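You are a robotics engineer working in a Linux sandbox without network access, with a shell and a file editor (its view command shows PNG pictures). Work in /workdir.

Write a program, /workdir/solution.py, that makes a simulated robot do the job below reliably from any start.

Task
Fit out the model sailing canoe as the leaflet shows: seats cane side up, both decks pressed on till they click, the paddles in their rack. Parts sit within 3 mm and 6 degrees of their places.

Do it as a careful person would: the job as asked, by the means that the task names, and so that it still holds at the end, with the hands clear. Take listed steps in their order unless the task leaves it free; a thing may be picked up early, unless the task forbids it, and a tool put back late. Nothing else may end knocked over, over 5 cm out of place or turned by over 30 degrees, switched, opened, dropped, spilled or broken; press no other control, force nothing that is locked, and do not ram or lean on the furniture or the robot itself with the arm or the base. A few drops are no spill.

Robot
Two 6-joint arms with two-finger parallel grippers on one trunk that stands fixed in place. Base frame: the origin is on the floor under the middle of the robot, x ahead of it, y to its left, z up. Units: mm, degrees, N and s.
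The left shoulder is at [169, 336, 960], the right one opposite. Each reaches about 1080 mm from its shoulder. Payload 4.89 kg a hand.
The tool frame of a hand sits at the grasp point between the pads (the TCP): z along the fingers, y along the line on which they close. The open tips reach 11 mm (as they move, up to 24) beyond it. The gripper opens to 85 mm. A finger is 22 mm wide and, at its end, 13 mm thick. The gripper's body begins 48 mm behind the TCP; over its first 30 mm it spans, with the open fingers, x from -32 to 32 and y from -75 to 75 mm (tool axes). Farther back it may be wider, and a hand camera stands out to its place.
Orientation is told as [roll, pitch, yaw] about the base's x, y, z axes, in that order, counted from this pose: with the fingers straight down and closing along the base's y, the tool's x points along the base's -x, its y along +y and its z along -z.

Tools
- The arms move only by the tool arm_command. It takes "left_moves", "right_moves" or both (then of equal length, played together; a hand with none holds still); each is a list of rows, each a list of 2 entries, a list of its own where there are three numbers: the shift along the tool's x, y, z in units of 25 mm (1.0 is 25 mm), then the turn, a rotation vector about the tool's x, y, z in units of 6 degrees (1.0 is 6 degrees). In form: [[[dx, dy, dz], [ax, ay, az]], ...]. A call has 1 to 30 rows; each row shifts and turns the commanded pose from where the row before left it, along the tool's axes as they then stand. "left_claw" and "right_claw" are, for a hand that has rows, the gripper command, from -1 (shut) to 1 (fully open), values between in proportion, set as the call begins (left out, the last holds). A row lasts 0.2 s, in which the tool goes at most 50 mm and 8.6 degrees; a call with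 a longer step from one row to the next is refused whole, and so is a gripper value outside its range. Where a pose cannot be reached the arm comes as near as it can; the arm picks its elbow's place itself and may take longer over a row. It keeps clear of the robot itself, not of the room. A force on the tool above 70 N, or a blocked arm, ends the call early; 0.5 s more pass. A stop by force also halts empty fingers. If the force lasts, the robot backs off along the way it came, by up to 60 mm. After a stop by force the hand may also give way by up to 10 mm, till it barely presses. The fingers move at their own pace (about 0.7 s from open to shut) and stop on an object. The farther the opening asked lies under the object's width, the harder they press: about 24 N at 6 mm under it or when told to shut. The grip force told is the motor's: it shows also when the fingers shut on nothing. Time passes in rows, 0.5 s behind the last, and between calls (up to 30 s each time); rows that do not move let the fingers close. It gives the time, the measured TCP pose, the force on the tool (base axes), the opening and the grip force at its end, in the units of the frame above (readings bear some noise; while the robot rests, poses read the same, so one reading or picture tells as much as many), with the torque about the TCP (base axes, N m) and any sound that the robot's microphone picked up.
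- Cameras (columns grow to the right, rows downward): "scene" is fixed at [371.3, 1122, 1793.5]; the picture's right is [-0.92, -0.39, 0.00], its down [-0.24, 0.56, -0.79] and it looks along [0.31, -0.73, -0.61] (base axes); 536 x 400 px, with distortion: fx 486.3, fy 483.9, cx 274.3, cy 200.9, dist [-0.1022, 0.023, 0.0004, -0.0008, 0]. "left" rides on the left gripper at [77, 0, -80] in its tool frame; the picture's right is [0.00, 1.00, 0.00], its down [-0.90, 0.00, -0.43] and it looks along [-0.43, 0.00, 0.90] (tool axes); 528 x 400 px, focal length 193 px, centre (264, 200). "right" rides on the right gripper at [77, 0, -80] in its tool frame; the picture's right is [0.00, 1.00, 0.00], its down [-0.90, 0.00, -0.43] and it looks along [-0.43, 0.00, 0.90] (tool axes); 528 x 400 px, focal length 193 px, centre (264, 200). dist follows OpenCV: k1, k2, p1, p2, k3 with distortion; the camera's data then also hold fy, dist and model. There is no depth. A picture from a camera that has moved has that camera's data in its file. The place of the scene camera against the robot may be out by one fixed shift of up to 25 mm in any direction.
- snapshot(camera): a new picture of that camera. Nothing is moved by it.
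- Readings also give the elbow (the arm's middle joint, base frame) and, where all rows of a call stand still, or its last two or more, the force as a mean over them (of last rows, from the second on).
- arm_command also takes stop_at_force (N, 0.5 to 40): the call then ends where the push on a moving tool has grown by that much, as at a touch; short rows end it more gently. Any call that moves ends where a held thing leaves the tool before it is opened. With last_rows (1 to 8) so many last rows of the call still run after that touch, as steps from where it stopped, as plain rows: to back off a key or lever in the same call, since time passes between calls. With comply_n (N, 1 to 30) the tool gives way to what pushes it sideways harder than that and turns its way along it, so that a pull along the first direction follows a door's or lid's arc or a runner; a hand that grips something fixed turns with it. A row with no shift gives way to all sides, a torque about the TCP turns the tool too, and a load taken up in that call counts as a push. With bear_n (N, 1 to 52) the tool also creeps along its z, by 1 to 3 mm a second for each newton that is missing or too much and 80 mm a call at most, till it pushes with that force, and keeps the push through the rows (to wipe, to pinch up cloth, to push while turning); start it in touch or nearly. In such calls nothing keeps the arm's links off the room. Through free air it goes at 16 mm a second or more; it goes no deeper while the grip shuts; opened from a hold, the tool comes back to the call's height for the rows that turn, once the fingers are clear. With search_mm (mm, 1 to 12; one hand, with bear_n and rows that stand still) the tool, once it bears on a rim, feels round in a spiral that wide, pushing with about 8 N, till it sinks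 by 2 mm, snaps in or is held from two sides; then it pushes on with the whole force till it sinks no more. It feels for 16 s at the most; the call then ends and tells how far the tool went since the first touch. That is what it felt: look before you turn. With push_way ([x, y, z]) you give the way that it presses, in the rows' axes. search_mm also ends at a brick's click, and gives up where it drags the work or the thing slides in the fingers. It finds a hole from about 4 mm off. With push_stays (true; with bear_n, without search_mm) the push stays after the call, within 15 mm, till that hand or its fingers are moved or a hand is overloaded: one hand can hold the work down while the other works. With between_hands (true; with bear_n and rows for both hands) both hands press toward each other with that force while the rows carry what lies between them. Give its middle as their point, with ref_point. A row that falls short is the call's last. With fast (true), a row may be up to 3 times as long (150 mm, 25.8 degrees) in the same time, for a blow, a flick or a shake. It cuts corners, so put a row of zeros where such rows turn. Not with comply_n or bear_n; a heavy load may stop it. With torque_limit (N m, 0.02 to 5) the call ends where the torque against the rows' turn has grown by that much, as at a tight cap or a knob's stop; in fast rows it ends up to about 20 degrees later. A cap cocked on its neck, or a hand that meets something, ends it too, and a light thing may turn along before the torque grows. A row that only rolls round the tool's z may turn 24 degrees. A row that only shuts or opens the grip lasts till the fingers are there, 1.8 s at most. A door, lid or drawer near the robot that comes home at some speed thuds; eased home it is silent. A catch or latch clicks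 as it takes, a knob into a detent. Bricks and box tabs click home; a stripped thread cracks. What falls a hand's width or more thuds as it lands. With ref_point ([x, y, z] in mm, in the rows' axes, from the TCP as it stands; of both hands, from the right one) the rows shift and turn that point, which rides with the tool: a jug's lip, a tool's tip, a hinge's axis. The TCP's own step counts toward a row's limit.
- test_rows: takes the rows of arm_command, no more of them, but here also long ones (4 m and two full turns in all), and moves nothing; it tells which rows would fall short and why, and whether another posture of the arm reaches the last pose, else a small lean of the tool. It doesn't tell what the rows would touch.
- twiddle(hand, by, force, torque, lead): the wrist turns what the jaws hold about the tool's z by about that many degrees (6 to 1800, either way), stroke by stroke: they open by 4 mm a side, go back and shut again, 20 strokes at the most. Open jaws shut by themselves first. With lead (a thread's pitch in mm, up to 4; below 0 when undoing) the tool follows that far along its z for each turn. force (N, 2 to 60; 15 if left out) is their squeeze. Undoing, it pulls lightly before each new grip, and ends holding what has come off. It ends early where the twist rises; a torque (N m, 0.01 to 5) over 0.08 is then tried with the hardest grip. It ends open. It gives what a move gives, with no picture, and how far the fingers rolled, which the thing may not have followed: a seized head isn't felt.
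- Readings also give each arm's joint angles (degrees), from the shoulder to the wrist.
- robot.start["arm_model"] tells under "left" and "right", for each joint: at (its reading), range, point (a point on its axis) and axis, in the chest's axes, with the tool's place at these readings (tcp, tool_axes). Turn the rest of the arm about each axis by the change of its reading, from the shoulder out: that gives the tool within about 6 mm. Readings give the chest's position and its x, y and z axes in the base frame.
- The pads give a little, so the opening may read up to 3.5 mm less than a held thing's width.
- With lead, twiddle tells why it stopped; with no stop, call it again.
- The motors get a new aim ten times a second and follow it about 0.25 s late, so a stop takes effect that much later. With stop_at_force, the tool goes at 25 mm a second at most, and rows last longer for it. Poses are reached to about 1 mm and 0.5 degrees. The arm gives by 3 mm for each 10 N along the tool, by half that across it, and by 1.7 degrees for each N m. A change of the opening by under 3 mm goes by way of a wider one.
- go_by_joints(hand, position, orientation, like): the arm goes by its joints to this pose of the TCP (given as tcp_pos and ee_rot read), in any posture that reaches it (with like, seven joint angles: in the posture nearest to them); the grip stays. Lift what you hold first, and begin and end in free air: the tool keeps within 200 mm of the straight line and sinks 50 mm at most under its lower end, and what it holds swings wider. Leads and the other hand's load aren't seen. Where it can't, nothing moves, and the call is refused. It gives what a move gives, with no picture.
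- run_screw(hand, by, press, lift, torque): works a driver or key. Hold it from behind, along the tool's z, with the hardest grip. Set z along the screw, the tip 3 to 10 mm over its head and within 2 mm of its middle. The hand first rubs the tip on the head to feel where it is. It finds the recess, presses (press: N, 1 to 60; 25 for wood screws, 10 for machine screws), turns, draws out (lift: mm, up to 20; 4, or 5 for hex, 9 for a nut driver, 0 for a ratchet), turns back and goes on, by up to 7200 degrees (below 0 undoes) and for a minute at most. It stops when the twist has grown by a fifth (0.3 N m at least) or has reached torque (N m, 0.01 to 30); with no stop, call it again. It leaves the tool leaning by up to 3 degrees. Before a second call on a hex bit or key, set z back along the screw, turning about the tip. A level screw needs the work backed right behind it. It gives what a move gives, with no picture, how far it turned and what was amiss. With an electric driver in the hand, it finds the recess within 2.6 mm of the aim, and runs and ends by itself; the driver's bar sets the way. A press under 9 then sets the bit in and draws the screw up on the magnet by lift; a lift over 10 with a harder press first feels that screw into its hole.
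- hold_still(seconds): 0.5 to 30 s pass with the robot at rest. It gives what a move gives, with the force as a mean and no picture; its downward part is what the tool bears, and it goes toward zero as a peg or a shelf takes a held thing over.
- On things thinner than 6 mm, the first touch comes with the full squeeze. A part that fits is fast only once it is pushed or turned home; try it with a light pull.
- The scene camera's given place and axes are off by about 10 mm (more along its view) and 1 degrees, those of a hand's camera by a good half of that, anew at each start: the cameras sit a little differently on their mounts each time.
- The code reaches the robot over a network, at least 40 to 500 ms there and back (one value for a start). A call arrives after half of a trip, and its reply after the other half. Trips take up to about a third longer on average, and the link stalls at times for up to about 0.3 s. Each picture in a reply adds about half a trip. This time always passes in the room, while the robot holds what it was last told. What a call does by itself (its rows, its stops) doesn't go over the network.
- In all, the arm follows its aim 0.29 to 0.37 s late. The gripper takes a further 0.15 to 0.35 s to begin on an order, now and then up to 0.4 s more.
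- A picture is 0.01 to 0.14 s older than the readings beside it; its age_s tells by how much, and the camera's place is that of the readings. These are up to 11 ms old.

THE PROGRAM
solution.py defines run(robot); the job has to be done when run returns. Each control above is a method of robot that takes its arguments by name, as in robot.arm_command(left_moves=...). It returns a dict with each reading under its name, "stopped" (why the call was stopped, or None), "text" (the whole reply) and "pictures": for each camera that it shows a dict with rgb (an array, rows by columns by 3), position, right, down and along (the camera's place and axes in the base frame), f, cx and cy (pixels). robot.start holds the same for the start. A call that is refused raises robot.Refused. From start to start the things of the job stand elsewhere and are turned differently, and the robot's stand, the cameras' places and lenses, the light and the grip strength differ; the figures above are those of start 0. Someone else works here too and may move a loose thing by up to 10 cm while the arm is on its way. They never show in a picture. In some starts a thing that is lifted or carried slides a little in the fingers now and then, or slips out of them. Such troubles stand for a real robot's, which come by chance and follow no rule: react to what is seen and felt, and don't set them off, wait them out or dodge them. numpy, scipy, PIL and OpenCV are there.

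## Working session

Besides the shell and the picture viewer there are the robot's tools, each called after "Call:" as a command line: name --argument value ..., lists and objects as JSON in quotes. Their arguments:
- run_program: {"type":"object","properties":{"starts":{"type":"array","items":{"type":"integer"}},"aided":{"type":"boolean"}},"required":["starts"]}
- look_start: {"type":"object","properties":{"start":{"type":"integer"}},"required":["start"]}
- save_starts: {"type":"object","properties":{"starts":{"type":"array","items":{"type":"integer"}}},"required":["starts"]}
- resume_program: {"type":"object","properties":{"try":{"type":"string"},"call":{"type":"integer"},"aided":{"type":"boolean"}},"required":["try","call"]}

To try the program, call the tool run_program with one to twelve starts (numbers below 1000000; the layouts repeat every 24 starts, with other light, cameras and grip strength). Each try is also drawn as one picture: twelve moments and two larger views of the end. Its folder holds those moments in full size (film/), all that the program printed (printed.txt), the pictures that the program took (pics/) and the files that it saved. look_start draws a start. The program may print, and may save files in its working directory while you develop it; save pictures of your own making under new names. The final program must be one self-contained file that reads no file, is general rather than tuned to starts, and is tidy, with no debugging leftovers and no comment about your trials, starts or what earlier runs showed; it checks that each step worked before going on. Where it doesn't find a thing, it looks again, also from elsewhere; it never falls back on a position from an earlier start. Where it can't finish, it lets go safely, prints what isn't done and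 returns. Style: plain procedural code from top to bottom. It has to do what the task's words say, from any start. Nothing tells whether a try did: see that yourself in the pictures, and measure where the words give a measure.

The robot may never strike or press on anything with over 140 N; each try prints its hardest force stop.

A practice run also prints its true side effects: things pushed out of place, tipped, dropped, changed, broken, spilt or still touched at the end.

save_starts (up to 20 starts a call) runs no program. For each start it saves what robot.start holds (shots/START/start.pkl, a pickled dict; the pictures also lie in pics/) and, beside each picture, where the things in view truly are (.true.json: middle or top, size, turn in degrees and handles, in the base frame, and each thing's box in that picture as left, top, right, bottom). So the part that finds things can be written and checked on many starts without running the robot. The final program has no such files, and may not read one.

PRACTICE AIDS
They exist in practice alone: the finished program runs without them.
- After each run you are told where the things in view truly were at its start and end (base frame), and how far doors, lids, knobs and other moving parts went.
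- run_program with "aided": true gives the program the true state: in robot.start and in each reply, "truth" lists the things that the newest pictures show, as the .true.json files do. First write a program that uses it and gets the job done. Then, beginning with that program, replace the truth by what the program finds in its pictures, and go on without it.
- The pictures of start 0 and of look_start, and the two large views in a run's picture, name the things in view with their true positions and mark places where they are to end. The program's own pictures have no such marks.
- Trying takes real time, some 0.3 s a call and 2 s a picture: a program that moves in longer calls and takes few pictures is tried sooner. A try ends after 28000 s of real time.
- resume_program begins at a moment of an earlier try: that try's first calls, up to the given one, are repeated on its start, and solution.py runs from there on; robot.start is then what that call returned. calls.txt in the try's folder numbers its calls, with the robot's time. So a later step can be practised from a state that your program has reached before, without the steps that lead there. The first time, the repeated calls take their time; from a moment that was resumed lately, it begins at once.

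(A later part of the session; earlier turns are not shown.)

```bash
cd /workdir && cat src/c_vision.py
```

```text
# ---------------------------------------------------------------- pictures

# Paint, then mean and spread of lightness, red over green and green over blue: logarithms, against the table.
PALETTE = [
    ("table", (-0.1, 0.0, 0.0), (0.25, 0.018, 0.028)),
    ("tan", (0.12, 0.17, 0.42), (0.14, 0.035, 0.1)),
    ("tan", (-0.15, 0.14, 0.28), (0.26, 0.04, 0.08)),
    ("tan", (0.2, 0.08, 0.42), (0.14, 0.04, 0.1)),
    ("tan", (0.0, 0.18, 0.6), (0.15, 0.04, 0.12)),
    ("brown", (-1.35, 0.3, 0.12), (0.3, 0.14, 0.14)),
    ("brown", (-0.85, 0.41, 0.24), (0.22, 0.06, 0.06)),
    ("brown", (-0.6, 0.27, 0.09), (0.22, 0.06, 0.045)),
    ("brown", (-0.15, 0.13, 0.02), (0.22, 0.04, 0.025)),
    ("brass", (-0.3, 0.24, 0.85), (0.35, 0.08, 0.2)),
    ("brass", (-1.5, 0.53, 1.0), (0.3, 0.08, 0.3)),
    ("blue", (-0.38, -0.21, -0.25), (0.28, 0.045, 0.045)),
    ("ash", (-0.45, 0.3, 0.42), (0.28, 0.055, 0.13)),
    ("cedar", (-0.15, 0.37, 0.47), (0.17, 0.06, 0.13)),
    ("cedar", (-0.63, 0.52, 0.65), (0.27, 0.08, 0.15)),
    ("white", (0.3, 0.05, 0.05), (0.1, 0.02, 0.035)),
    ("white", (0.1, 0.07, 0.11), (0.18, 0.02, 0.035)),
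    ("red", (-0.75, 0.9, 0.1), (0.22, 0.2, 0.1)),
    ("dark", (-1.9, 0.15, 0.05), (0.4, 0.2, 0.2)),
]


def colour_features(rgb):
    logs = np.log(cv2.GaussianBlur(rgb, (0, 0), 0.6) + 6)
    features = np.dstack([logs.mean(2), logs[..., 0] - logs[..., 1], logs[..., 1] - logs[..., 2]])
    top = features[:235].reshape(-1, 3)
    grey = top[(np.abs(top - (4.9, -0.05, 0.05)) < (0.5, 0.12, 0.12)).all(1)]
    return features - (np.median(grey, 0) if len(grey) > 2000 else (4.95, -0.05, 0.05)).astype(np.float32)


def paint_maps(rgb):
    """For each paint, how likely each pixel is to show it, from 0 to 255."""
    features = colour_features(rgb)
    maps = np.zeros((len(PAINTS), *rgb.shape[:2]), np.float32)
    for paint, mean, spread in PALETTE:
        maps[PAINTS.index(paint)] += np.exp(-(((features - np.float32(mean)) / np.float32(spread)) ** 2).sum(2) / 2)
    return np.array([np.uint8(255 * one / (one + maps[1] * (paint != "table") + 0.03)) for paint, one in zip(PAINTS, maps)])


def camera_of(world, view):
    return view["told"] @ world["mount"][view["hand"]]


def project(world, view, points):
    """Pixels of the points, and the points in the camera's frame."""
    local = moved(inverse(camera_of(world, view)), points)
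    depth = np.maximum(local[..., 2:], 1.0)
    return local[..., :2] / depth * view["f"] + view["centre"], local


def sample(image, pixels):
    flat = np.float32(pixels).reshape(-1, 2)
    padded = np.resize(flat, (len(flat) // 1000 + 1, 1000, 2)) if len(flat) else np.zeros((1, 1, 2), np.float32)
    values = cv2.remap(image, padded, None, cv2.INTER_LINEAR).reshape(-1, *image.shape[2:])
    return values[:len(flat)].reshape(*pixels.shape[:-1], *image.shape[2:])


def clear_of_hand(view, mount):
    """A mask of the pixels that the hand's own fingers leave free."""
    mask = np.ones(view["rgb"].shape[:2], np.float32)
    to_camera = inverse(view["told"] @ mount) @ view["tool"]
    for middle, half in zip(*gripper_boxes(view["gap"])):
        if middle[2] > -90:
            local = moved(to_camera, middle + (half + 0.7) * box((-1, 1), (-1, 1), (-1, 1)))
            pixels = local[:, :2] / np.maximum(local[:, 2:], 5) * view["f"] + view["centre"]
            cv2.fillConvexPoly(mask, cv2.convexHull(pixels.round().astype(np.int32)), 0)
    mask[:3], mask[-3:], mask[:, :3], mask[:, -3:] = 0, 0, 0, 0
    return mask


def in_sight(world, view, points, ignore=()):
    """Which points the view shows, with none of the known things in front of them."""
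    pixels, local = project(world, view, points)
    seen = (local[:, 2] > 20) & (sample(view["free"], pixels) > 0.99)
    eye = camera_of(world, view)[:3, 3]
    for name, pose in world["poses"].items():
        if name not in ignore and seen.any():
            seen[seen] = ~hidden_by(world["shapes"][name], pose, eye, points[seen])
    return seen


def visible_edges(world, view, name, pose):
    """The edge samples of a thing that a view shows, and which of them are on its outline."""
    shape, eye = world["shapes"][name], camera_of(world, view)[:3, 3]
    edges = shape["edges"]
    rays = unit(moved(inverse(pose), eye) - edges[:, :3])
    left, right = (rays * edges[:, 6:9]).sum(1), (rays * edges[:, 9:12]).sum(1)
    outline = (left > 0) != (right > 0)
    facing = np.minimum(left, right)
    keep = outline | (edges[:, 13] == 0) & (facing > 0.25) | (edges[:, 13] == 2) & (facing > 0.3)
    points = moved(pose, edges[keep, :3])
    keep[keep] = in_sight(world, view, points, [name]) & ~hidden_by(shape, pose, eye, points)
    edges = edges.copy()
    edges[(right > 0) & (left <= 0), 3:6] *= -1
    outward = unit(np.cross(edges[:, 3:6], rays))
    corner = (edges[:, 6:9] + edges[:, 9:12]) / (1.001 + (edges[:, 6:9] * edges[:, 9:12]).sum(1, keepdims=True))
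    edges[:, :3] += shape["bevel"] * (np.where(outline[:, None], outward, unit(corner)) - corner)
    return edges[keep], (outline | (edges[:, 13] == 2))[keep]


def match_edges(world, view, pose, edges, outline, reach):
    """Looks across each edge sample for the edge in the picture: offset in pixels, weight, pixels per mm."""
    points = moved(pose, edges[:, :3])
    pixels, local = project(world, view, points)
    along = unit(project(world, view, moved(pose, edges[:, :3] + 0.1 * edges[:, 3:6]))[0] - pixels)
    across = np.c_[-along[:, 1], along[:, 0]]
    steps = np.arange(-reach - 2, reach + 2.1, 0.5)
    spots = pixels[:, None] + steps[:, None] * across[:, None]
    colours = sum(sample(view["rgb"], spots + side * along[:, None]) for side in (-0.8, 0, 0.8)) / 3
    slope = np.linalg.norm(colours[:, 5:-3] - colours[:, 3:-5], axis=2)
    before = np.linalg.norm(colours[:, 4:-4] - colours[:, 2:-6], axis=2)
    after = np.linalg.norm(colours[:, 6:-2] - colours[:, 4:-4], axis=2)
    paint = np.zeros(spots.shape[:2])
    for index in np.unique(edges[:, 12]).astype(int):
        paint[edges[:, 12] == index] = sample(view["paints"][index], spots[edges[:, 12] == index]) / 255
    inside, outside = paint[:, :-8], paint[:, 8:]
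    belief = np.where(outline[:, None], (0.25 + 0.75 * inside) * (1 - 0.6 * outside), 0.1 + 0.3 * np.maximum(inside, outside))
    worth = (slope >= before) * (slope > after) * belief * slope / (slope + 12)
    best = (worth * np.exp(-(steps[4:-4] / reach) ** 2)).argmax(1)
    rows = np.arange(len(best))
    low, middle, high = before[rows, best], slope[rows, best], after[rows, best]
    offset = steps[4:-4][best] + 0.25 * (high - low) / np.maximum(2 * middle - low - high, 1e-6)
    lever = np.c_[across, -(across * local[:, :2]).sum(1) / local[:, 2]] * view["f"] / local[:, 2:]
    weight = worth[rows, best]
    return np.where(weight > 0, offset, 0), weight, lever @ camera_of(world, view)[:3, :3].T, points


def fit_edges(world, name, pose, views, spread, frame=None, reaches=(6, 4, 3, 2, 2), calibrate=False):
    """Moves a model till its edges meet those in the views; spread says how far it may be off along and about the frame's axes.

    With calibrate, the cameras' mounts are fitted too. Returns the pose and the share of edges that were met.
    """
    guess, hands = pose, list(world["mount"]) if calibrate else []
    frame = shift(*pose[:3, 3]) if frame is None else frame
    in_frame = np.kron(np.eye(2), frame[:3, :3].T)
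    in_frame[:3, 3:] = frame[:3, :3].T @ np.radians(np.cross(np.eye(3), frame[:3, 3] - pose[:3, 3])).T
    stiffness = in_frame.T @ np.diag(1 / np.square(spread)) @ in_frame
    mount_stiffness = 1 / np.square([6, 6, 8, 0.7, 0.7, 0.7])
    for reach in reaches:
        rows, offsets, weights, outlines = [], [], [], []
        for view in views:
            edges, outline = visible_edges(world, view, name, pose)
            offset, weight, lever, points = match_edges(world, view, pose, edges, outline, reach)
            row = np.zeros((len(points), 6 + 6 * len(hands)))
            row[:, :6] = np.c_[lever, np.radians(np.cross(points - pose[:3, 3], lever))]
            if calibrate:
                camera, column = camera_of(world, view), 6 + 6 * hands.index(view["hand"])
                row[:, column:column + 6] = -np.c_[lever @ camera[:3, :3],
                                                   np.radians(np.cross(points - camera[:3, 3], lever)) @ camera[:3, :3]]
            rows.append(row), offsets.append(offset), weights.append(weight), outlines.append(outline)
        rows, offsets, weights = np.vstack(rows), np.concatenate(offsets), np.concatenate(weights)
        prior = np.zeros((rows.shape[1],) * 2)
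        prior[:6, :6] = stiffness
        prior[6:, 6:] = np.diag(np.tile(mount_stiffness, len(hands)))
        drift = np.concatenate([difference(pose, guess), *(difference(world["mount"][hand], np.eye(4)) for hand in hands)])
        step = np.zeros(len(drift))
        for scale in (reach / 2, reach / 3, reach / 4, reach / 5):
            weighted = rows.T * weights / (1 + ((offsets - rows @ step) / scale) ** 2)
            step = np.linalg.solve(weighted @ rows + prior, weighted @ offsets - prior @ drift)
        pose = nudged(pose, step[:6])
        for index, hand in enumerate(hands, 1):
            world["mount"][hand] = world["mount"][hand] @ nudged(np.eye(4), step[6 * index:6 * index + 6])
    met = (np.exp(-((offsets - rows @ step) / 0.8) ** 2) * np.minimum(weights / 0.15, 1))[np.concatenate(outlines)]
    return pose, met.sum() / (len(met) + 5)


def colour_evidence(world, name, view, behind):
    """Paint maps running from -128 to 127, and 0 where the hand or one of the known things may be in the way."""
    mask = np.int8(view["free"])
    for other, pose in world["poses"].items():
        if other != name and other not in behind:
            shape = world["shapes"][other]
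            pixels, local = project(world, view, moved(pose, shape["corners"]))
            for solid in shape["solids"]:
                if local[solid, 2].min() > 5:
                    outline = cv2.convexHull(pixels[solid].round().astype(np.int32))
                    cv2.fillConvexPoly(mask, outline, 0)
                    cv2.polylines(mask, [outline], True, 0, 2)
    return mask * (view["paints"] - 128).view(np.int8), mask


def colour_scores(world, name, poses, views, evidence):
    """How well each pose covers the thing's paint and leaves none of it just outside: 1 at best."""
    if len(poses) > 500:
        return np.concatenate([colour_scores(world, name, half, views, evidence) for half in np.array_split(poses, 2)])
    faces, edges = world["shapes"][name]["few faces"], world["shapes"][name]["few edges"]
    points = np.vstack([faces[:, :3], halo_of(edges)])
    points, paints = np.float32(np.c_[points, np.ones(len(points))].T), np.r_[faces[:, 7], edges[:, 12]].astype(int)
    middles = poses[:, :3] @ np.r_[world["shapes"][name]["middle"], 1]
    total, seen = np.zeros(len(poses)), np.zeros(len(poses))
    for view, (maps, mask) in zip(views, evidence):
        pixels, local = project(world, view, middles)
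        margin = world["shapes"][name]["radius"] * view["f"] / np.maximum(local[:, 2:], 1)
        shown = (np.abs(pixels - view["centre"]) < view["centre"] + margin).all(1) & (local[:, 2] > 20)
        relative = inverse(camera_of(world, view)) @ poses[shown]
        eyes = -np.einsum("nji,nj->ni", relative[:, :3, :3], relative[:, :3, 3])
        area = np.maximum(eyes @ faces[:, 3:6].T - (faces[:, :3] * faces[:, 3:6]).sum(1), 0)
        left, right = (eyes @ normal.T > (edges[:, :3] * normal).sum(1) for normal in (edges[:, 6:9], edges[:, 9:12]))
        halo = left != right
        weights = np.c_[area * (0.65 / (area.sum(1, keepdims=True) + 1e-6)), halo * (-0.35 / (halo.sum(1, keepdims=True) + 1e-6))]
        x, y, z = (np.float32(relative[:, axis]) @ points for axis in range(3))
        scale = np.float32(view["f"]) / np.maximum(z, 1)
        columns = np.clip(x * scale + np.float32(view["centre"][0] + 0.5), 0, mask.shape[1] - 1).astype(np.int32)
        rows = np.clip(y * scale + np.float32(view["centre"][1] + 0.5), 0, mask.shape[0] - 1).astype(np.int32)
        spots = rows * mask.shape[1] + columns
        total[shown] += (weights * maps.take(spots + paints * mask.size)).sum(1) / 127
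        seen[shown] += (np.abs(weights) * mask.take(spots)).sum(1)
    return total / (0.8 * seen + 0.2 * min(len(views), 3))


def scattered(world, poses, spread, frame=None):
    """Each pose with a random step along and about the frame's axes; without one, about the pose's own origin."""
    steps = np.tile(np.eye(4), (len(poses), 1, 1))
    frames = steps.copy()
    frames[:, :3, 3] = poses[:, :3, 3]
    frames = frames if frame is None else frame
    steps[:, :3, 3] = world["random"].normal(size=(len(poses), 3)) * spread[:3]
    steps[:, :3, :3] = Rotation.from_rotvec(world["random"].normal(size=(len(poses), 3)) * spread[3:], degrees=True).as_matrix()
    return frames @ steps @ inverse(frames) @ poses


def best_distinct(poses, scores, count, distance, angle):
    chosen, scores = [], scores.copy()
    while len(chosen) < count and np.isfinite(scores).any():
        best = poses[scores.argmax()]
        chosen.append(best)
        aligned = (poses[:, :3, :3] * best[:3, :3]).sum((1, 2)) > 1 + 2 * np.cos(np.radians(angle))
        scores[aligned & (np.linalg.norm(poses[:, :3, 3] - best[:3, 3], axis=1) < distance)] = -np.inf
    return np.array(chosen)


def seeds_on_paint(world, name, stances, views, evidence, count=4000):
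    """Random poses, each in one of the stances over the table, that put some face of the thing on a patch of its paint."""
    random, shape = world["random"], world["shapes"][name]
    paint = np.bincount(shape["few faces"][:, 7].astype(int)).argmax()
    faces = shape["few faces"][shape["few faces"][:, 7] == paint, :3]
    rays, eyes, chances = [], [], []
    for view, (maps, _) in zip(views, evidence):
        camera = camera_of(world, view)
        mask = cv2.morphologyEx(np.uint8(maps[paint] > 38), cv2.MORPH_OPEN, np.ones((2, 2)))
        _, patches, statistics, _ = cv2.connectedComponentsWithStats(mask)
        pixels = np.argwhere(mask)[:, ::-1]
        rays.append(np.c_[(pixels - view["centre"]) / view["f"], np.ones(len(pixels))] @ camera[:3, :3].T)
        eyes.append(np.tile(camera[:3, 3], (len(pixels), 1)))
        chances.append(1 / np.maximum(statistics[patches[mask > 0], cv2.CC_STAT_AREA], 0.15 * shape["radius"] ** 2))
    rays, eyes, chances = np.vstack(rays), np.vstack(eyes), np.concatenate(chances)
    rays /= np.minimum(rays[:, 2:], -0.05)
    on_table = (eyes + rays * (world["table"] - eyes[:, 2:]))[:, :2]
    chances *= ((on_table > WORK_AREA[0]) & (on_table < WORK_AREA[1] + (2 * shape["radius"], 0))).all(1)
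    if not chances.any():
        return np.zeros((0, 4, 4))
    chosen = random.choice(len(rays), count, p=chances / chances.sum())
    poses = np.tile(shift(z=world["table"]), (count, 1, 1))
    poses[:, :3, :3] = Rotation.from_euler("z", random.uniform(0, 2 * np.pi, (count, 1))).as_matrix()
    poses = poses @ random.choice(stances, count)
    spots = np.einsum("nij,nj->ni", poses[:, :3, :3], random.choice(faces, count)) + poses[:, :3, 3]
    poses[:, :2, 3] += (eyes[chosen] + rays[chosen] * (spots[:, 2:] - eyes[chosen, 2:]) - spots)[:, :2]
    return poses[((poses[:, :2, 3] > WORK_AREA[0]) & (poses[:, :2, 3] < WORK_AREA[1])).all(1)]


def refined(world, name, pose, views, evidence, spread, frame=None):
    """A find: the pose fitted by its edges, the share of edges met, and its colour score."""
    reaches = (10, 7, 4, 3, 2) if world["shapes"][name]["radius"] > 140 else (4, 3, 2, 2)
    pose, met = fit_edges(world, name, pose, views, spread, frame, reaches)
    return pose, met, colour_scores(world, name, pose[None], views, evidence)[0]


def merit(found):
    return found[1] + found[2]


def search(world, name, seeds, views, evidence, spread, frame=None, keep=(16, 4)):
    """Improves the most promising seeds by colour, then by edges, and returns the best find."""
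    if not len(seeds):
        return np.eye(4), 0.0, 0.0
    poses, scores = seeds, colour_scores(world, name, seeds, views, evidence)
    for count, scales in zip(keep, ((1, 1, 1, 0.7, 0.7, 0.5), (0.7, 0.5, 0.5, 0.35, 0.35, 0.25, 0.25, 0.15))):
        poses = best_distinct(poses, scores, count, world["shapes"][name]["radius"] / 4, 20)
        for scale in scales:
            tries = scattered(world, np.repeat(poses, 30, 0), scale * np.array(spread), frame)
            tries[::30] = poses
            scores = colour_scores(world, name, tries, views, evidence).reshape(-1, 30)
            poses, scores = tries[np.arange(len(poses)) * 30 + scores.argmax(1)], scores.max(1)
    return max((refined(world, name, pose, views, evidence, spread, frame) for pose in poses[scores >= scores.max() - 0.2]), key=merit)
```

```bash
cd /workdir && cat src/d_arms.py
```

```text
# ---------------------------------------------------------------- arms

SIDES = {"left": 1, "right": -1}
FINGERS_DOWN = np.diag([-1.0, 1.0, -1.0, 1.0])
STILL = [[0, 0, 0], [0, 0, 0]]
LONGEST_STRETCH = 811.0
LINK_RADIUS = 62.0
SAFE_ROOM = 20.0


def tool_of(world, hand):
    pose = shift(*world["reading"][hand + "_tcp_pos"])
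    pose[:3, :3] = Rotation.from_euler("xyz", world["reading"][hand + "_ee_rot"], degrees=True).as_matrix()
    return pose @ FINGERS_DOWN


def gap_of(world, hand):
    return world["reading"][hand + "_finger_gap"]


def command(world, hand, rows, gap=None, **options):
    """One call of the arm. Returns why it was stopped, or None.

    Rows count from the pose that the arm was last told, which it meets only to a millimetre or so;
    that pose is kept, and drawn toward the readings a little with each call.
    """
    if gap is not None:
        options[hand + "_claw"] = float(np.clip(gap / 42.5 - 1, -1, 1))
    world["reading"] = world["robot"].arm_command(**{hand + "_moves": rows}, **options)
    pose, tool = world["commanded"][hand], tool_of(world, hand)
    for way, angle in rows:
        pose = pose @ shift(*np.multiply(way, 25)) @ spin(np.multiply(angle, 6))
    lost = world["reading"]["stopped"] or "bear_n" in options or apart(tool, pose)[0] > 2.5
    world["commanded"][hand] = nudged(pose, difference(tool, pose) * (1 if lost else 0.25))
    return world["reading"]["stopped"]


def follow(world, hand, poses, gap=None, **options):
    """Takes the tool through the poses, a row for each. Returns whether it got to the last."""
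    for first in range(0, len(poses), 29):
        chain = [world["commanded"][hand], *poses[first:first + 29]]
        steps = [inverse(before) @ after for before, after in zip(chain, chain[1:])]
        rows = [[(step[:3, 3] / 25).tolist(), (rotation_vector(step) / 6).tolist()] for step in steps]
        stopped = command(world, hand, rows + [STILL], gap, **options)
        distance, angle = apart(tool_of(world, hand), chain[-1])
        if stopped or distance > 12 or angle > 2:
            return False
    return True


def glide(world, hand, pose, pace=5.0, gap=None, **options):
    """Moves the tool straight to a pose nearby, by pace mm a row."""
    start = world["commanded"][hand]
    step = difference(pose, start)
    count = int(max(np.linalg.norm(step[:3]), 2 * np.linalg.norm(step[3:])) / pace) + 1
    return follow(world, hand, [nudged(start, step * (row + 1) / count) for row in range(count)], gap, **options)


def settle(world, hand, pose, point):
    """Approaches the pose anew till a point that rides with the tool is right over its place."""
    for attempt in range(10):
        miss = (moved(tool_of(world, hand), point) - moved(pose, point))[:2]
        off = np.abs(miss) > 0.25 + 0.02 * attempt
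        if not off.any() or not follow(world, hand, [shift(*-1.5 * np.sign(miss) * off) @ pose, pose]):
            break


def bear_down(world, hand, force, rows, **options):
    """Lets the tool sink till it bears with that force. Returns whether a click was heard."""
    command(world, hand, [STILL] * rows, bear_n=force, push_way=(-tool_of(world, hand)[2, :3]).tolist(), **options)
    return any(sound in line for line in world["reading"]["text"].splitlines() if "heard" in line for sound in ("snap", "click"))


def posture(world, hand, poses):
    """For tool poses: the arm's stretch, its swivel at the shoulder, the wrist's roll, and points along its links."""
    base = world["chest"] + (60, 420 * SIDES[hand], 0)
    along = poses[:, :3, 2]
    wrist = poses[:, :3, 3] - 242 * along - base
    swivel = np.arctan2(wrist[:, 1], wrist[:, 0]) + SIDES[hand] * np.arcsin(134 / np.maximum(np.hypot(wrist[:, 0], wrist[:, 1]), 140))
    across = np.c_[-np.sin(swivel), np.cos(swivel), 0 * swivel]
    ahead = unit(np.cross(along, across))
    knuckle = wrist - 100 * ahead
    forearm = knuckle + 134 * SIDES[hand] * across
    stretch = np.linalg.norm(forearm, axis=1, keepdims=True)
    elbow = 0.52 * forearm + np.cross(unit(forearm), across) * np.sqrt(np.maximum(425 ** 2 - (0.52 * stretch) ** 2, 0))
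    roll = np.arctan2(-(poses[:, :3, 1] * ahead).sum(1), (poses[:, :3, 1] * np.cross(ahead, along)).sum(1))
    links = [a + (b - a) * share for a, b, count in ((wrist + 45 * along, knuckle, 1), (wrist, knuckle, 2), (knuckle, forearm, 3), (forearm, elbow, 8))
             for share in np.arange(count) / count]
    return stretch[:, 0], np.degrees(swivel), np.degrees(roll), base + np.stack(links, 1)


def strain(world, hand, poses):
    """How near the poses are to the limits of the arm: 0 where they are easy, infinite out of reach."""
    stretch, _, roll, _ = posture(world, hand, poses)
    lean = np.degrees(np.arccos(np.clip(-poses[:, 2, 2], -1, 1)))
    cost = (np.maximum(stretch - 760, 0) / 40) ** 2 + (np.maximum(np.abs(roll) - 110, 0) / 60) ** 2 + (lean / 60) ** 2
    return np.where((stretch < LONGEST_STRETCH) & (stretch > 230) & (np.abs(roll) < 170) & (lean < 68), cost, np.inf)


def obstacles_of(points):
    """The points, highest first, and a tree to search those that stand tall."""
    points = np.float32(points[np.argsort(-points[:, 2])])
    return np.ascontiguousarray(points.T), cKDTree(points[points[:, 2] > TABLE_HEIGHT + 30])


def obstacles(world, ignore=(), cloud="coarse cloud"):
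    clouds = [moved(pose, world["shapes"][name][cloud]) for name, pose in world["poses"].items() if name not in ignore]
    return obstacles_of(np.vstack([np.zeros((0, 3)), *clouds]))


@functools.lru_cache(maxsize=None)
def hand_boxes(gap):
    """The boxes of a hand, with a margin round all but the fingers."""
    middles, halves = gripper_boxes(gap)
    return np.float32(middles), np.float32(halves + 2.0 * (middles[:, 2:] < -20) + 3.0 * (middles[:, 2:] < -70))


def lowest(poses, gap, load=None):
    """The height of the lowest corner of the hand or its load, at each tool pose."""
    middles, halves = hand_boxes(gap)
    heights = (poses[:, 2, :3] @ middles.T - np.abs(poses[:, 2, :3]) @ halves.T).min(1)
    if load:
        heights = np.minimum(heights, (poses[:, 2, :3] @ moved(load[1], load[0]["corners"]).T).min(1))
    return poses[:, 2, 3] + heights


def arm_room(world, hand, poses, scene):
    """How far the links of the arm keep from the obstacles and the table, at each tool pose."""
    links = posture(world, hand, poses)[3]
    return np.minimum(scene[1].query(links, distance_upper_bound=LINK_RADIUS + 50)[0], links[..., 2] - world["table"]).min(1) - LINK_RADIUS


def within(points, low, high):
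    """Which of the points, given as rows of x, y and z, lie in a box."""
    return ((points > np.float32(low)[:, None]) & (points < np.float32(high)[:, None])).all(0)


def hand_room(pose, gap, scene, load=None, room=35.0):
    """How far a hand and its load, a shape and its pose in the tool, keep from the obstacles; no more than room."""
    points = scene[0][:, scene[0][2] > lowest(pose[None], gap, load)[0] - room]
    points = np.float32(pose[:3, :3].T) @ (points - np.float32(pose[:3, 3:]))
    if load:
        corners = moved(load[1], load[0]["corners"])
        near = points[:, within(points, corners.min(0) - room, corners.max(0) + room)].T
        room = min(room, -depth_in(load[0], moved(inverse(load[1]), near)).max(initial=-room))
    middles, halves = hand_boxes(gap)
    for group in (middles[:, 2] > -20, (middles[:, 2] <= -20) & (middles[:, 2] > -70), middles[:, 2] <= -70):
        near = points[:, within(points, (middles - halves)[group].min(0) - room, (middles + halves)[group].max(0) + room)]
        beyond = np.maximum(np.abs(near - middles[group, :, None]) - halves[group, :, None], 0)
        room = min(room, np.sqrt((beyond ** 2).sum(1).min(initial=room ** 2)))
    return room


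def open_room(world, hand, poses, gap, scene, load=None):
    """The room that the arm's links have, and that the hand has above whatever may lie about on the table."""
    return np.minimum(arm_room(world, hand, poses, scene), np.maximum(lowest(poses, gap, load) - world["table"] - 25, 2))


def poses_of(states):
    """Tool poses for rows of x, y, z, lean about x and y, and yaw."""
    states = np.array(states, float).reshape(-1, 6)
    poses = np.tile(np.eye(4), (len(states), 1, 1))
    poses[:, :3, 3] = states[:, :3]
    poses[:, :3, :3] = (Rotation.from_rotvec(states[:, 3:] * (1, 1, 0), degrees=True)
                        * Rotation.from_rotvec(states[:, 3:] * (0, 0, 1), degrees=True)).as_matrix()
    return poses @ FINGERS_DOWN


def state_of(world, hand, pose):
    """The row for a tool pose; its yaw counts as the wrist turns, so that paths between rows pass no stop."""
    lean = unit(np.array([pose[1, 2], -pose[0, 2], 0])) * np.degrees(np.arccos(np.clip(-pose[2, 2], -1, 1)))
    yaw = heading(spin(-lean) @ pose @ FINGERS_DOWN)
    _, swivel, roll, _ = posture(world, hand, pose[None])
    return np.r_[pose[:3, 3], lean[:2], yaw + 360 * np.round((swivel[0] + roll[0] - yaw) / 360)]


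def detours(world, start, end):
    """Corner points of paths from start to end, the plain ones first."""
    yield [start, end]
    random = world["random"]
    for attempt in range(400):
        wildness = attempt / 100
        top = max(start[2], end[2]) + random.uniform(-10, 40 + 12 * min(attempt, 15))
        corners = [start, end]
        for place, (one, other) in enumerate(((start, end), (end, start)), 1):
            corner = one + (other - one) * random.uniform(0, min(0.2 + wildness, 0.6)) * (attempt > 8)
            corner[:2] += wildness * np.array([-abs(random.normal(0, 120)), random.normal(0, 60)])
            corner[2] = one[2] + (top - one[2]) * (1 if attempt % 3 == 0 else random.uniform(0.4, 1))
            corner[4] -= min(wildness, 1) * random.uniform(0, 25)
            corners.insert(place, corner)
        yield corners


def route(world, hand, target, gap):
    """Poses, a row apart, that lead to the target within reach and clear of everything; None if none is found."""
    ends = np.array([tool_of(world, hand), target])
    load = load_of(world, hand)
    scene = obstacles(world, [world["held"]["name"]] if load else [])
    at_start, at_end = np.minimum(open_room(world, hand, ends, gap, scene, load), [hand_room(pose, gap, scene, load) for pose in ends])
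    for attempt, corners in enumerate(detours(world, *(state_of(world, hand, pose) for pose in ends))):
        counts = [int(max(np.linalg.norm((b - a)[:3]) / 5, np.linalg.norm((b - a)[3:]) / 1.3)) + 1 for a, b in zip(corners, corners[1:])]
        poses = poses_of(np.vstack([np.linspace(a, b, count + 1)[1:] for a, b, count in zip(corners, corners[1:], counts)]))
        steps = np.arange(len(poses))
        needed = np.clip(np.minimum(at_start + 0.6 * steps, at_end + 0.6 * steps[::-1]) - 2.5, 0.5, max(SAFE_ROOM - attempt / 15, 6))
        rooms = open_room(world, hand, poses, gap, scene, load)
        if (rooms < needed).any() or not np.isfinite(strain(world, hand, poses[2:])).all():
            continue
        for index in world["random"].permutation(steps[::2]):
            rooms[index] = hand_room(poses[index], gap, scene, load, min(rooms[index], 35))
            if rooms[index] < needed[index]:
                break
        else:
            return paced(poses, rooms, np.cumsum(counts) - 1)
    return None


def paced(poses, rooms, corners):
    """Thins out a path so that the arm goes the faster the more room it has, and slows down for the corners."""
    rows, index = [], -1
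    for corner in corners:
        while index < corner:
            stride = int(np.clip(rooms[max(index, 0):index + 8].min() / 4, 1, 7))
            while apart(poses[min(index + stride, corner)], poses[max(index, 0)])[1] > (6.6 if index >= 0 else 4):
                stride -= 1
            index = min(index + min(stride, max(3, (corner - index + 1) // 2)), corner)
            rows.append(poses[index])
    return rows


def load_of(world, hand):
    held = world["held"]
    return (world["shapes"][held["name"]], held["pose"]) if held and held["hand"] == hand else None


def parking(hand):
    return shift(400, 600 * SIDES[hand], 1080) @ FINGERS_DOWN


def travel(world, hand, target, gap=None):
    """Takes a hand to the target through free air, with the other one out of the way. Returns whether it arrived."""
    other = "right" if hand == "left" else "left"
    for mover, goal, opening in ((other, parking(other), None), (hand, target, gap)):
        if mover == hand or apart(tool_of(world, mover), goal)[0] > 60:
            path = route(world, mover, goal, opening or gap_of(world, mover))
            if path is None or not follow(world, mover, path, opening):
                return False
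    return True
```

```bash
cd /workdir && cat src/e_finding.py
```

```text
# ---------------------------------------------------------------- finding things

CAMERA = shift(77, 0, -80) @ turn("y", -25.5) @ turn("z", 90)
LEVEL = np.array([6, 6, 0.5, 0.3, 0.3, 6])
ANY_WAY = np.array([4, 4, 4, 9, 9, 7])
UPRIGHT = np.array([1.5, 1.5, 1, 3, 3, 4])
HULL_SPREAD = np.array([10, 10, 1, 0.02, 0.02, 3])
SLID_ON_TABLE = np.array([3, 3, 0.03, 0.005, 0.005, 0.5])


def look(world, hand):
    """A new picture from a hand's camera, with all that is needed to measure in it."""
    picture = world["robot"].snapshot(camera=hand)["pictures"][hand]
    told = shift(*picture["position"])
    told[:3, :3] = Rotation.from_matrix(np.c_[picture["right"], picture["down"], picture["along"]]).as_matrix()
    view = {"hand": hand, "rgb": np.float32(picture["rgb"]), "told": told, "tool": tool_of(world, hand),
            "gap": gap_of(world, hand), "f": picture["f"], "centre": np.array([picture["cx"], picture["cy"]]) - 0.5}
    view["paints"], view["free"] = paint_maps(view["rgb"]), clear_of_hand(view, world["mount"][hand])
    if world["held"]:
        world["poses"][world["held"]["name"]] = tool_of(world, world["held"]["hand"]) @ world["held"]["pose"]
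    return view


def overview(world, yaw=0):
    """Pictures of the whole table from above."""
    return [look(world, hand) for hand, side in SIDES.items() for x, y in ((730, 420), (880, 420), (880, 140), (730, 140))
            if travel(world, hand, poses_of([x, y * side, 1030, 0, -12, yaw * side])[0])]


def cheapest(options, further_cost):
    """Of options (cost, choice), the choice whose cost is least with its further cost added, and that cost."""
    best, least = None, np.inf
    for cost, choice in sorted(options, key=lambda option: option[0]):
        if cost >= least:
            break
        cost += further_cost(choice)
        if cost < least:
            best, least = choice, cost
    return best, least


def viewpoint(world, name, views):
    """A hand and a pose for it from which a thing is well seen, from another side than in the views."""
    shape, scene = world["shapes"][name], obstacles(world)
    middle, points = moved(world["poses"][name], shape["middle"]), moved(world["poses"][name], shape["few faces"][::5, :3])
    earlier = [unit(middle - camera_of(world, view)[:3, 3]) for view in views]
    options = []
    for hand, side in SIDES.items():
        away = unit(middle[:2] - (60, 420 * side))
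        yaw, lean, farther = np.array(list(itertools.product(range(0, 360, 30), (0, 16, 32), (1, 1.3, 1.7)))).T
        poses = poses_of(np.c_[np.zeros((len(yaw), 3)), lean * away[1], -lean * away[0], yaw])
        rays = poses[:, :3, :3] @ unit(np.array([-0.35, 0, 1]))
        poses[:, :3, 3] = middle - rays * farther[:, None] * (125 + 0.8 * shape["radius"]) - poses[:, :3, :3] @ CAMERA[:3, 3]
        tool = tool_of(world, hand)
        costs = (strain(world, hand, poses) / 2 + 2 * (farther - 1) + 8 * (rays[:, 2] + 0.85) ** 2
                 + np.linalg.norm(poses[:, :3, 3] - tool[:3, 3], axis=1) / 1000 + (1 - poses[:, :3, 0] @ tool[:3, 0]) / 8
                 + sum(12 * np.maximum(rays @ ray - 0.75, 0) for ray in earlier))
        roomy = open_room(world, hand, poses, gap_of(world, hand), scene) > SAFE_ROOM
        options += [(cost, (hand, pose)) for cost, pose in zip(costs[roomy], poses[roomy])]

    def hindrance(choice):
        hand, pose = choice
        if hand_room(pose, gap_of(world, hand), scene, room=SAFE_ROOM) < SAFE_ROOM - 1:
            return np.inf
        eye = (pose @ CAMERA)[:3, 3]
        return 4 * np.any([hidden_by(world["shapes"][other], place, eye, points)
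                           for other, place in world["poses"].items() if other != name], axis=0).mean()

    return cheapest(options, hindrance)[0]


def close_views(world, name, count=2):
    views = []
    for _ in range(count):
        choice = viewpoint(world, name, views)
        if choice and travel(world, *choice):
            views.append(look(world, choice[0]))
    return views


def spread_of(name):
    return ANY_WAY if name in PLANKS else UPRIGHT if name in IN_BLOCK else 2 * LEVEL if name == "leaflet" else LEVEL


def convincing(found):
    return merit(found) > 0.95 and min(found[1:]) > 0.2


def evidence_for(world, name, views):
    """Colour evidence in which the things that this one may lie on or stand in count as its background."""
    behind = ["rest", "block"]
    if world["held"] and world["held"]["name"] == name:
        behind = list(world["poses"])
    elif name != "hull" and over_hull(world, name):
        behind = ["hull", *world["fitted"]]
    return [colour_evidence(world, name, view, behind) for view in views]


def over_hull(world, name):
    poses = world["poses"]
    return name in poses and (np.abs(moved(inverse(poses["hull"]), poses[name][:3, 3])[:2] - (20, 0)) < (75, 200)).all()


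def levelled(pose):
    return shift(*pose[:3, 3]) @ turn("z", heading(pose))


def find_near(world, name, pose, views):
    """Searches the views for a thing close to a pose. It is taken to have stayed there, and a plank to lie level,
    unless another pose fits the pictures clearly better."""
    evidence, spread, radius = evidence_for(world, name, views), spread_of(name), world["shapes"][name]["radius"]
    seeds = np.array([*scattered(world, np.tile(pose, (60, 1, 1)), spread), *(pose @ turn("z", angle) for angle in range(0, 360, 12)),
                      *(pose @ shift(x) for x in np.linspace(-0.4, 0.4, 17) * radius)])
    found = refined(world, name, pose, views, evidence, spread / 2)
    other = search(world, name, seeds, views, evidence, spread, keep=(5, 3))
    if merit(other) > merit(found) + (0.15 if name in IN_BLOCK else 0.04):
        found = other
    if name in PLANKS:
        seeds = np.array([shift(z=z) @ levelled(found[0]) for z in (-3, 0, 3)])
        level = search(world, name, seeds, views, evidence, [2, 2, 3, 0.2, 0.2, 3], keep=(1, 1))
        if merit(level) > merit(found) - (0.2 if name == "yoke" else 0.06):
            found = level
    return found


def find(world, name, views):
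    """Searches the views for a thing anywhere on the table."""
    evidence = evidence_for(world, name, views)
    stances = np.array([shift(z=z) for z in ((4, 4, 4, 12, 20) if name in PLANKS else (0,))])
    seeds = seeds_on_paint(world, name, stances, views, evidence)
    if name == "leaflet":
        seeds = seeds[seeds[:, 0, 0] > 0.6]
    return find_near(world, name, search(world, name, seeds, views, evidence, spread_of(name))[0], views)


def find_tall_parts(world, views):
    """The tall parts stand in the block; they also tell which way round it is."""
    names = [name for name in IN_BLOCK if name not in world["poses"]]
    evidence = evidence_for(world, "block", views)
    blocks = [world["poses"]["block"] @ turn("z", angle) for angle in (0, 180)]
    scores = np.array([colour_scores(world, name, blocks @ IN_BLOCK[name], views, evidence) for name in names]).reshape(-1, 2)
    way = scores.sum(0).argmax()
    world["poses"]["block"] = blocks[way]
    world["poses"].update({name: blocks[way] @ IN_BLOCK[name] for name, score in zip(names, scores[:, way]) if score > 0})


def socket_darkness(world, name, views):
    """How much darker the middle of a deck's knob is than its rim, as a logarithm."""
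    ring = moved(world["poses"][name], prism(np.vstack([circle(0, 0, 1.0, 8), circle(0, 0, 5.0, 8)]), [24]))
    ratios = []
    for view in views:
        if in_sight(world, view, ring, [name]).all():
            light = sample(view["rgb"], project(world, view, ring)[0]).sum(1)
            ratios.append(np.log(np.median(light[8:]) / (light[:8].mean() + 1)))
    return float(np.mean(ratios)) if ratios else 0.0


def tell_decks_apart(world, views):
    """The stern deck is the one with a socket in its knob."""
    poses = world["poses"]
    if all(name in poses and name not in world["fitted"] for name in DECKS):
        if socket_darkness(world, "bow deck", views) > socket_darkness(world, "stern deck", views):
            poses["bow deck"], poses["stern deck"] = poses["stern deck"], poses["bow deck"]


def find_things(world, views):
    """Keeps the loose things that the views show where they were, and searches for all others."""
    poses = world["poses"]
    for name in [name for name in poses if name not in ("hull", *world["fitted"], world["held"] and world["held"]["name"])]:
        found = find_near(world, name, poses[name], views)
        if convincing(found):
            poses[name] = found[0]
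        else:
            del poses[name]
    for name in ["leaflet", "rest", "block", *PLANKS[:3], *DECKS, *PLANKS[3:]]:
        if name not in poses:
            found = find(world, name, views)
            if convincing(found) or name not in PLACES and found[2] > 0.25:
                poses[name] = found[0]
        if name == "block" and name in poses:
            find_tall_parts(world, views)
    if "rest" in poses:
        poses["rest"] = find_near(world, "rest", poses["rest"], views)[0]
    tell_decks_apart(world, views)


def calibrate(world, hull, views):
    """Learns, by close looks at the hull from all sides, how the cameras really sit. Returns whether that worked."""
    hull = world["poses"]["hull"] = fit_edges(world, "hull", hull, views, HULL_SPREAD, reaches=(12, 9, 6, 4, 3), calibrate=True)[0]
    close = [look(world, hand) for hand, side in reversed(SIDES.items())
             for y, z, lean, yaw in ((120, 150, 0, 80), (100, 165, -25, 0), (130, 165, -20, -85), (110, 150, 0, -175))
             if travel(world, hand, poses_of([hull[0, 3] - 15, hull[1, 3] + y * side, world["table"] + z, 0, lean, yaw * side])[0])]
    # Pictures from one side can't tell a shift of the hull from one of the cameras; those from the other sides can.
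    steps = box(range(-24, 25, 2), range(-24, 25, 2), [0])
    on_mount = {view["hand"]: steps @ camera_of(world, view)[:3, :3] for view in views}
    scores = np.zeros(len(steps))
    for view, evidence in zip(close, evidence_for(world, "hull", close)):
        poses = np.tile(hull, (len(steps), 1, 1))
        poses[:, :3, 3] += steps - on_mount[view["hand"]] @ camera_of(world, view)[:3, :3].T
        scores += colour_scores(world, "hull", poses, [view], [evidence])
    for hand in on_mount:
        world["mount"][hand] = world["mount"][hand] @ shift(*on_mount[hand][scores.argmax()])
    hull, met = fit_edges(world, "hull", shift(*steps[scores.argmax()]) @ hull, views + close, HULL_SPREAD, calibrate=True)
    if met < 0.65:
        world["poses"], world["mount"] = {}, {hand: np.eye(4) for hand in SIDES}
        return False
    world["poses"]["hull"], world["table"] = hull, hull[2, 3]
    return True


def move_hull(world, hull):
    """Notes a new pose of the hull, and takes along what is fitted in it."""
    poses = world["poses"]
    poses.update({name: hull @ inverse(poses["hull"]) @ poses[name] for name in world["fitted"]}, hull=hull)


def find_hull(world, views):
    """Finds the hull, unless it still is where it was. Returns whether it is found."""
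    poses, bare = world["poses"], {**world, "poses": {}}
    if "hull" in poses and fit_edges(world, "hull", poses["hull"], views, HULL_SPREAD / 100, reaches=(2,))[1] > 0.7:
        return True
    hull, met, colour = find(bare, "hull", views)
    if met < 0.25 or colour < 0.2:
        return False
    hull = shift(*hull[:2, 3], world["table"]) @ turn("z", heading(hull))
    if "hull" not in poses:
        return calibrate(world, hull, views)
    move_hull(world, fit_edges(bare, "hull", hull, views, SLID_ON_TABLE)[0])
    return True


def survey(world):
    """Looks over the table, if need be from other sides too, till the hull and every part are found."""
    for yaw in (0, 40, -40):
        views = overview(world, yaw)
        if find_hull(world, views):
            find_things(world, views)
            if all(name in world["poses"] for name in PLACES):
                break


def goals_of(world, name):
    support, place, _ = PLACES[name]
    return [world["poses"][support] @ place @ turn("z", angle) for angle in ((0, 180) if name in PLANKS + PADDLES else (0,))]


def in_place(world, name, pose):
    """Whether a part was felt to go home and, at that pose, sits in its place; tall parts may lean in their holes."""
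    most_distance, most_angle = (2.5, 5.5) if name in IN_BLOCK or name in DECKS else (1.8, 3)
    gaps = [apart(pose, goal) for goal in goals_of(world, name)] if name in world["put in"] else []
    return any(distance < most_distance and angle < most_angle for distance, angle in gaps)


def find_seated(world, name, views):
    """Fits a part to the views in the few ways in which it can be off once it has been put in its place."""
    goal = min(goals_of(world, name), key=lambda goal: apart(goal, world["poses"][name])[1])
    spread = [0.03, 1, 2, 0.05, 3, 1.5] if name in PLANKS else [0.1, 0.1, 2, 3, 3, 4]
    return refined(world, name, goal, views, evidence_for(world, name, views), spread, goal)


def locate(world, name):
    """Looks closely at a part; if it isn't where it was, searches the table for it. Returns the pictures that show it."""
    for attempt in range(3):
        if attempt or name not in world["poses"]:
            survey(world)
        if name not in world["poses"]:
            break
        views = close_views(world, name, 2 + attempt)
        if not views:
            continue
        found = find_seated(world, name, views) if name in world["put in"] else None
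        if not (found and convincing(found) and in_place(world, name, found[0])):
            found = find_near(world, name, world["poses"][name], views)
        if convincing(found):
            world["poses"][name] = found[0]
            return views
    return []
```

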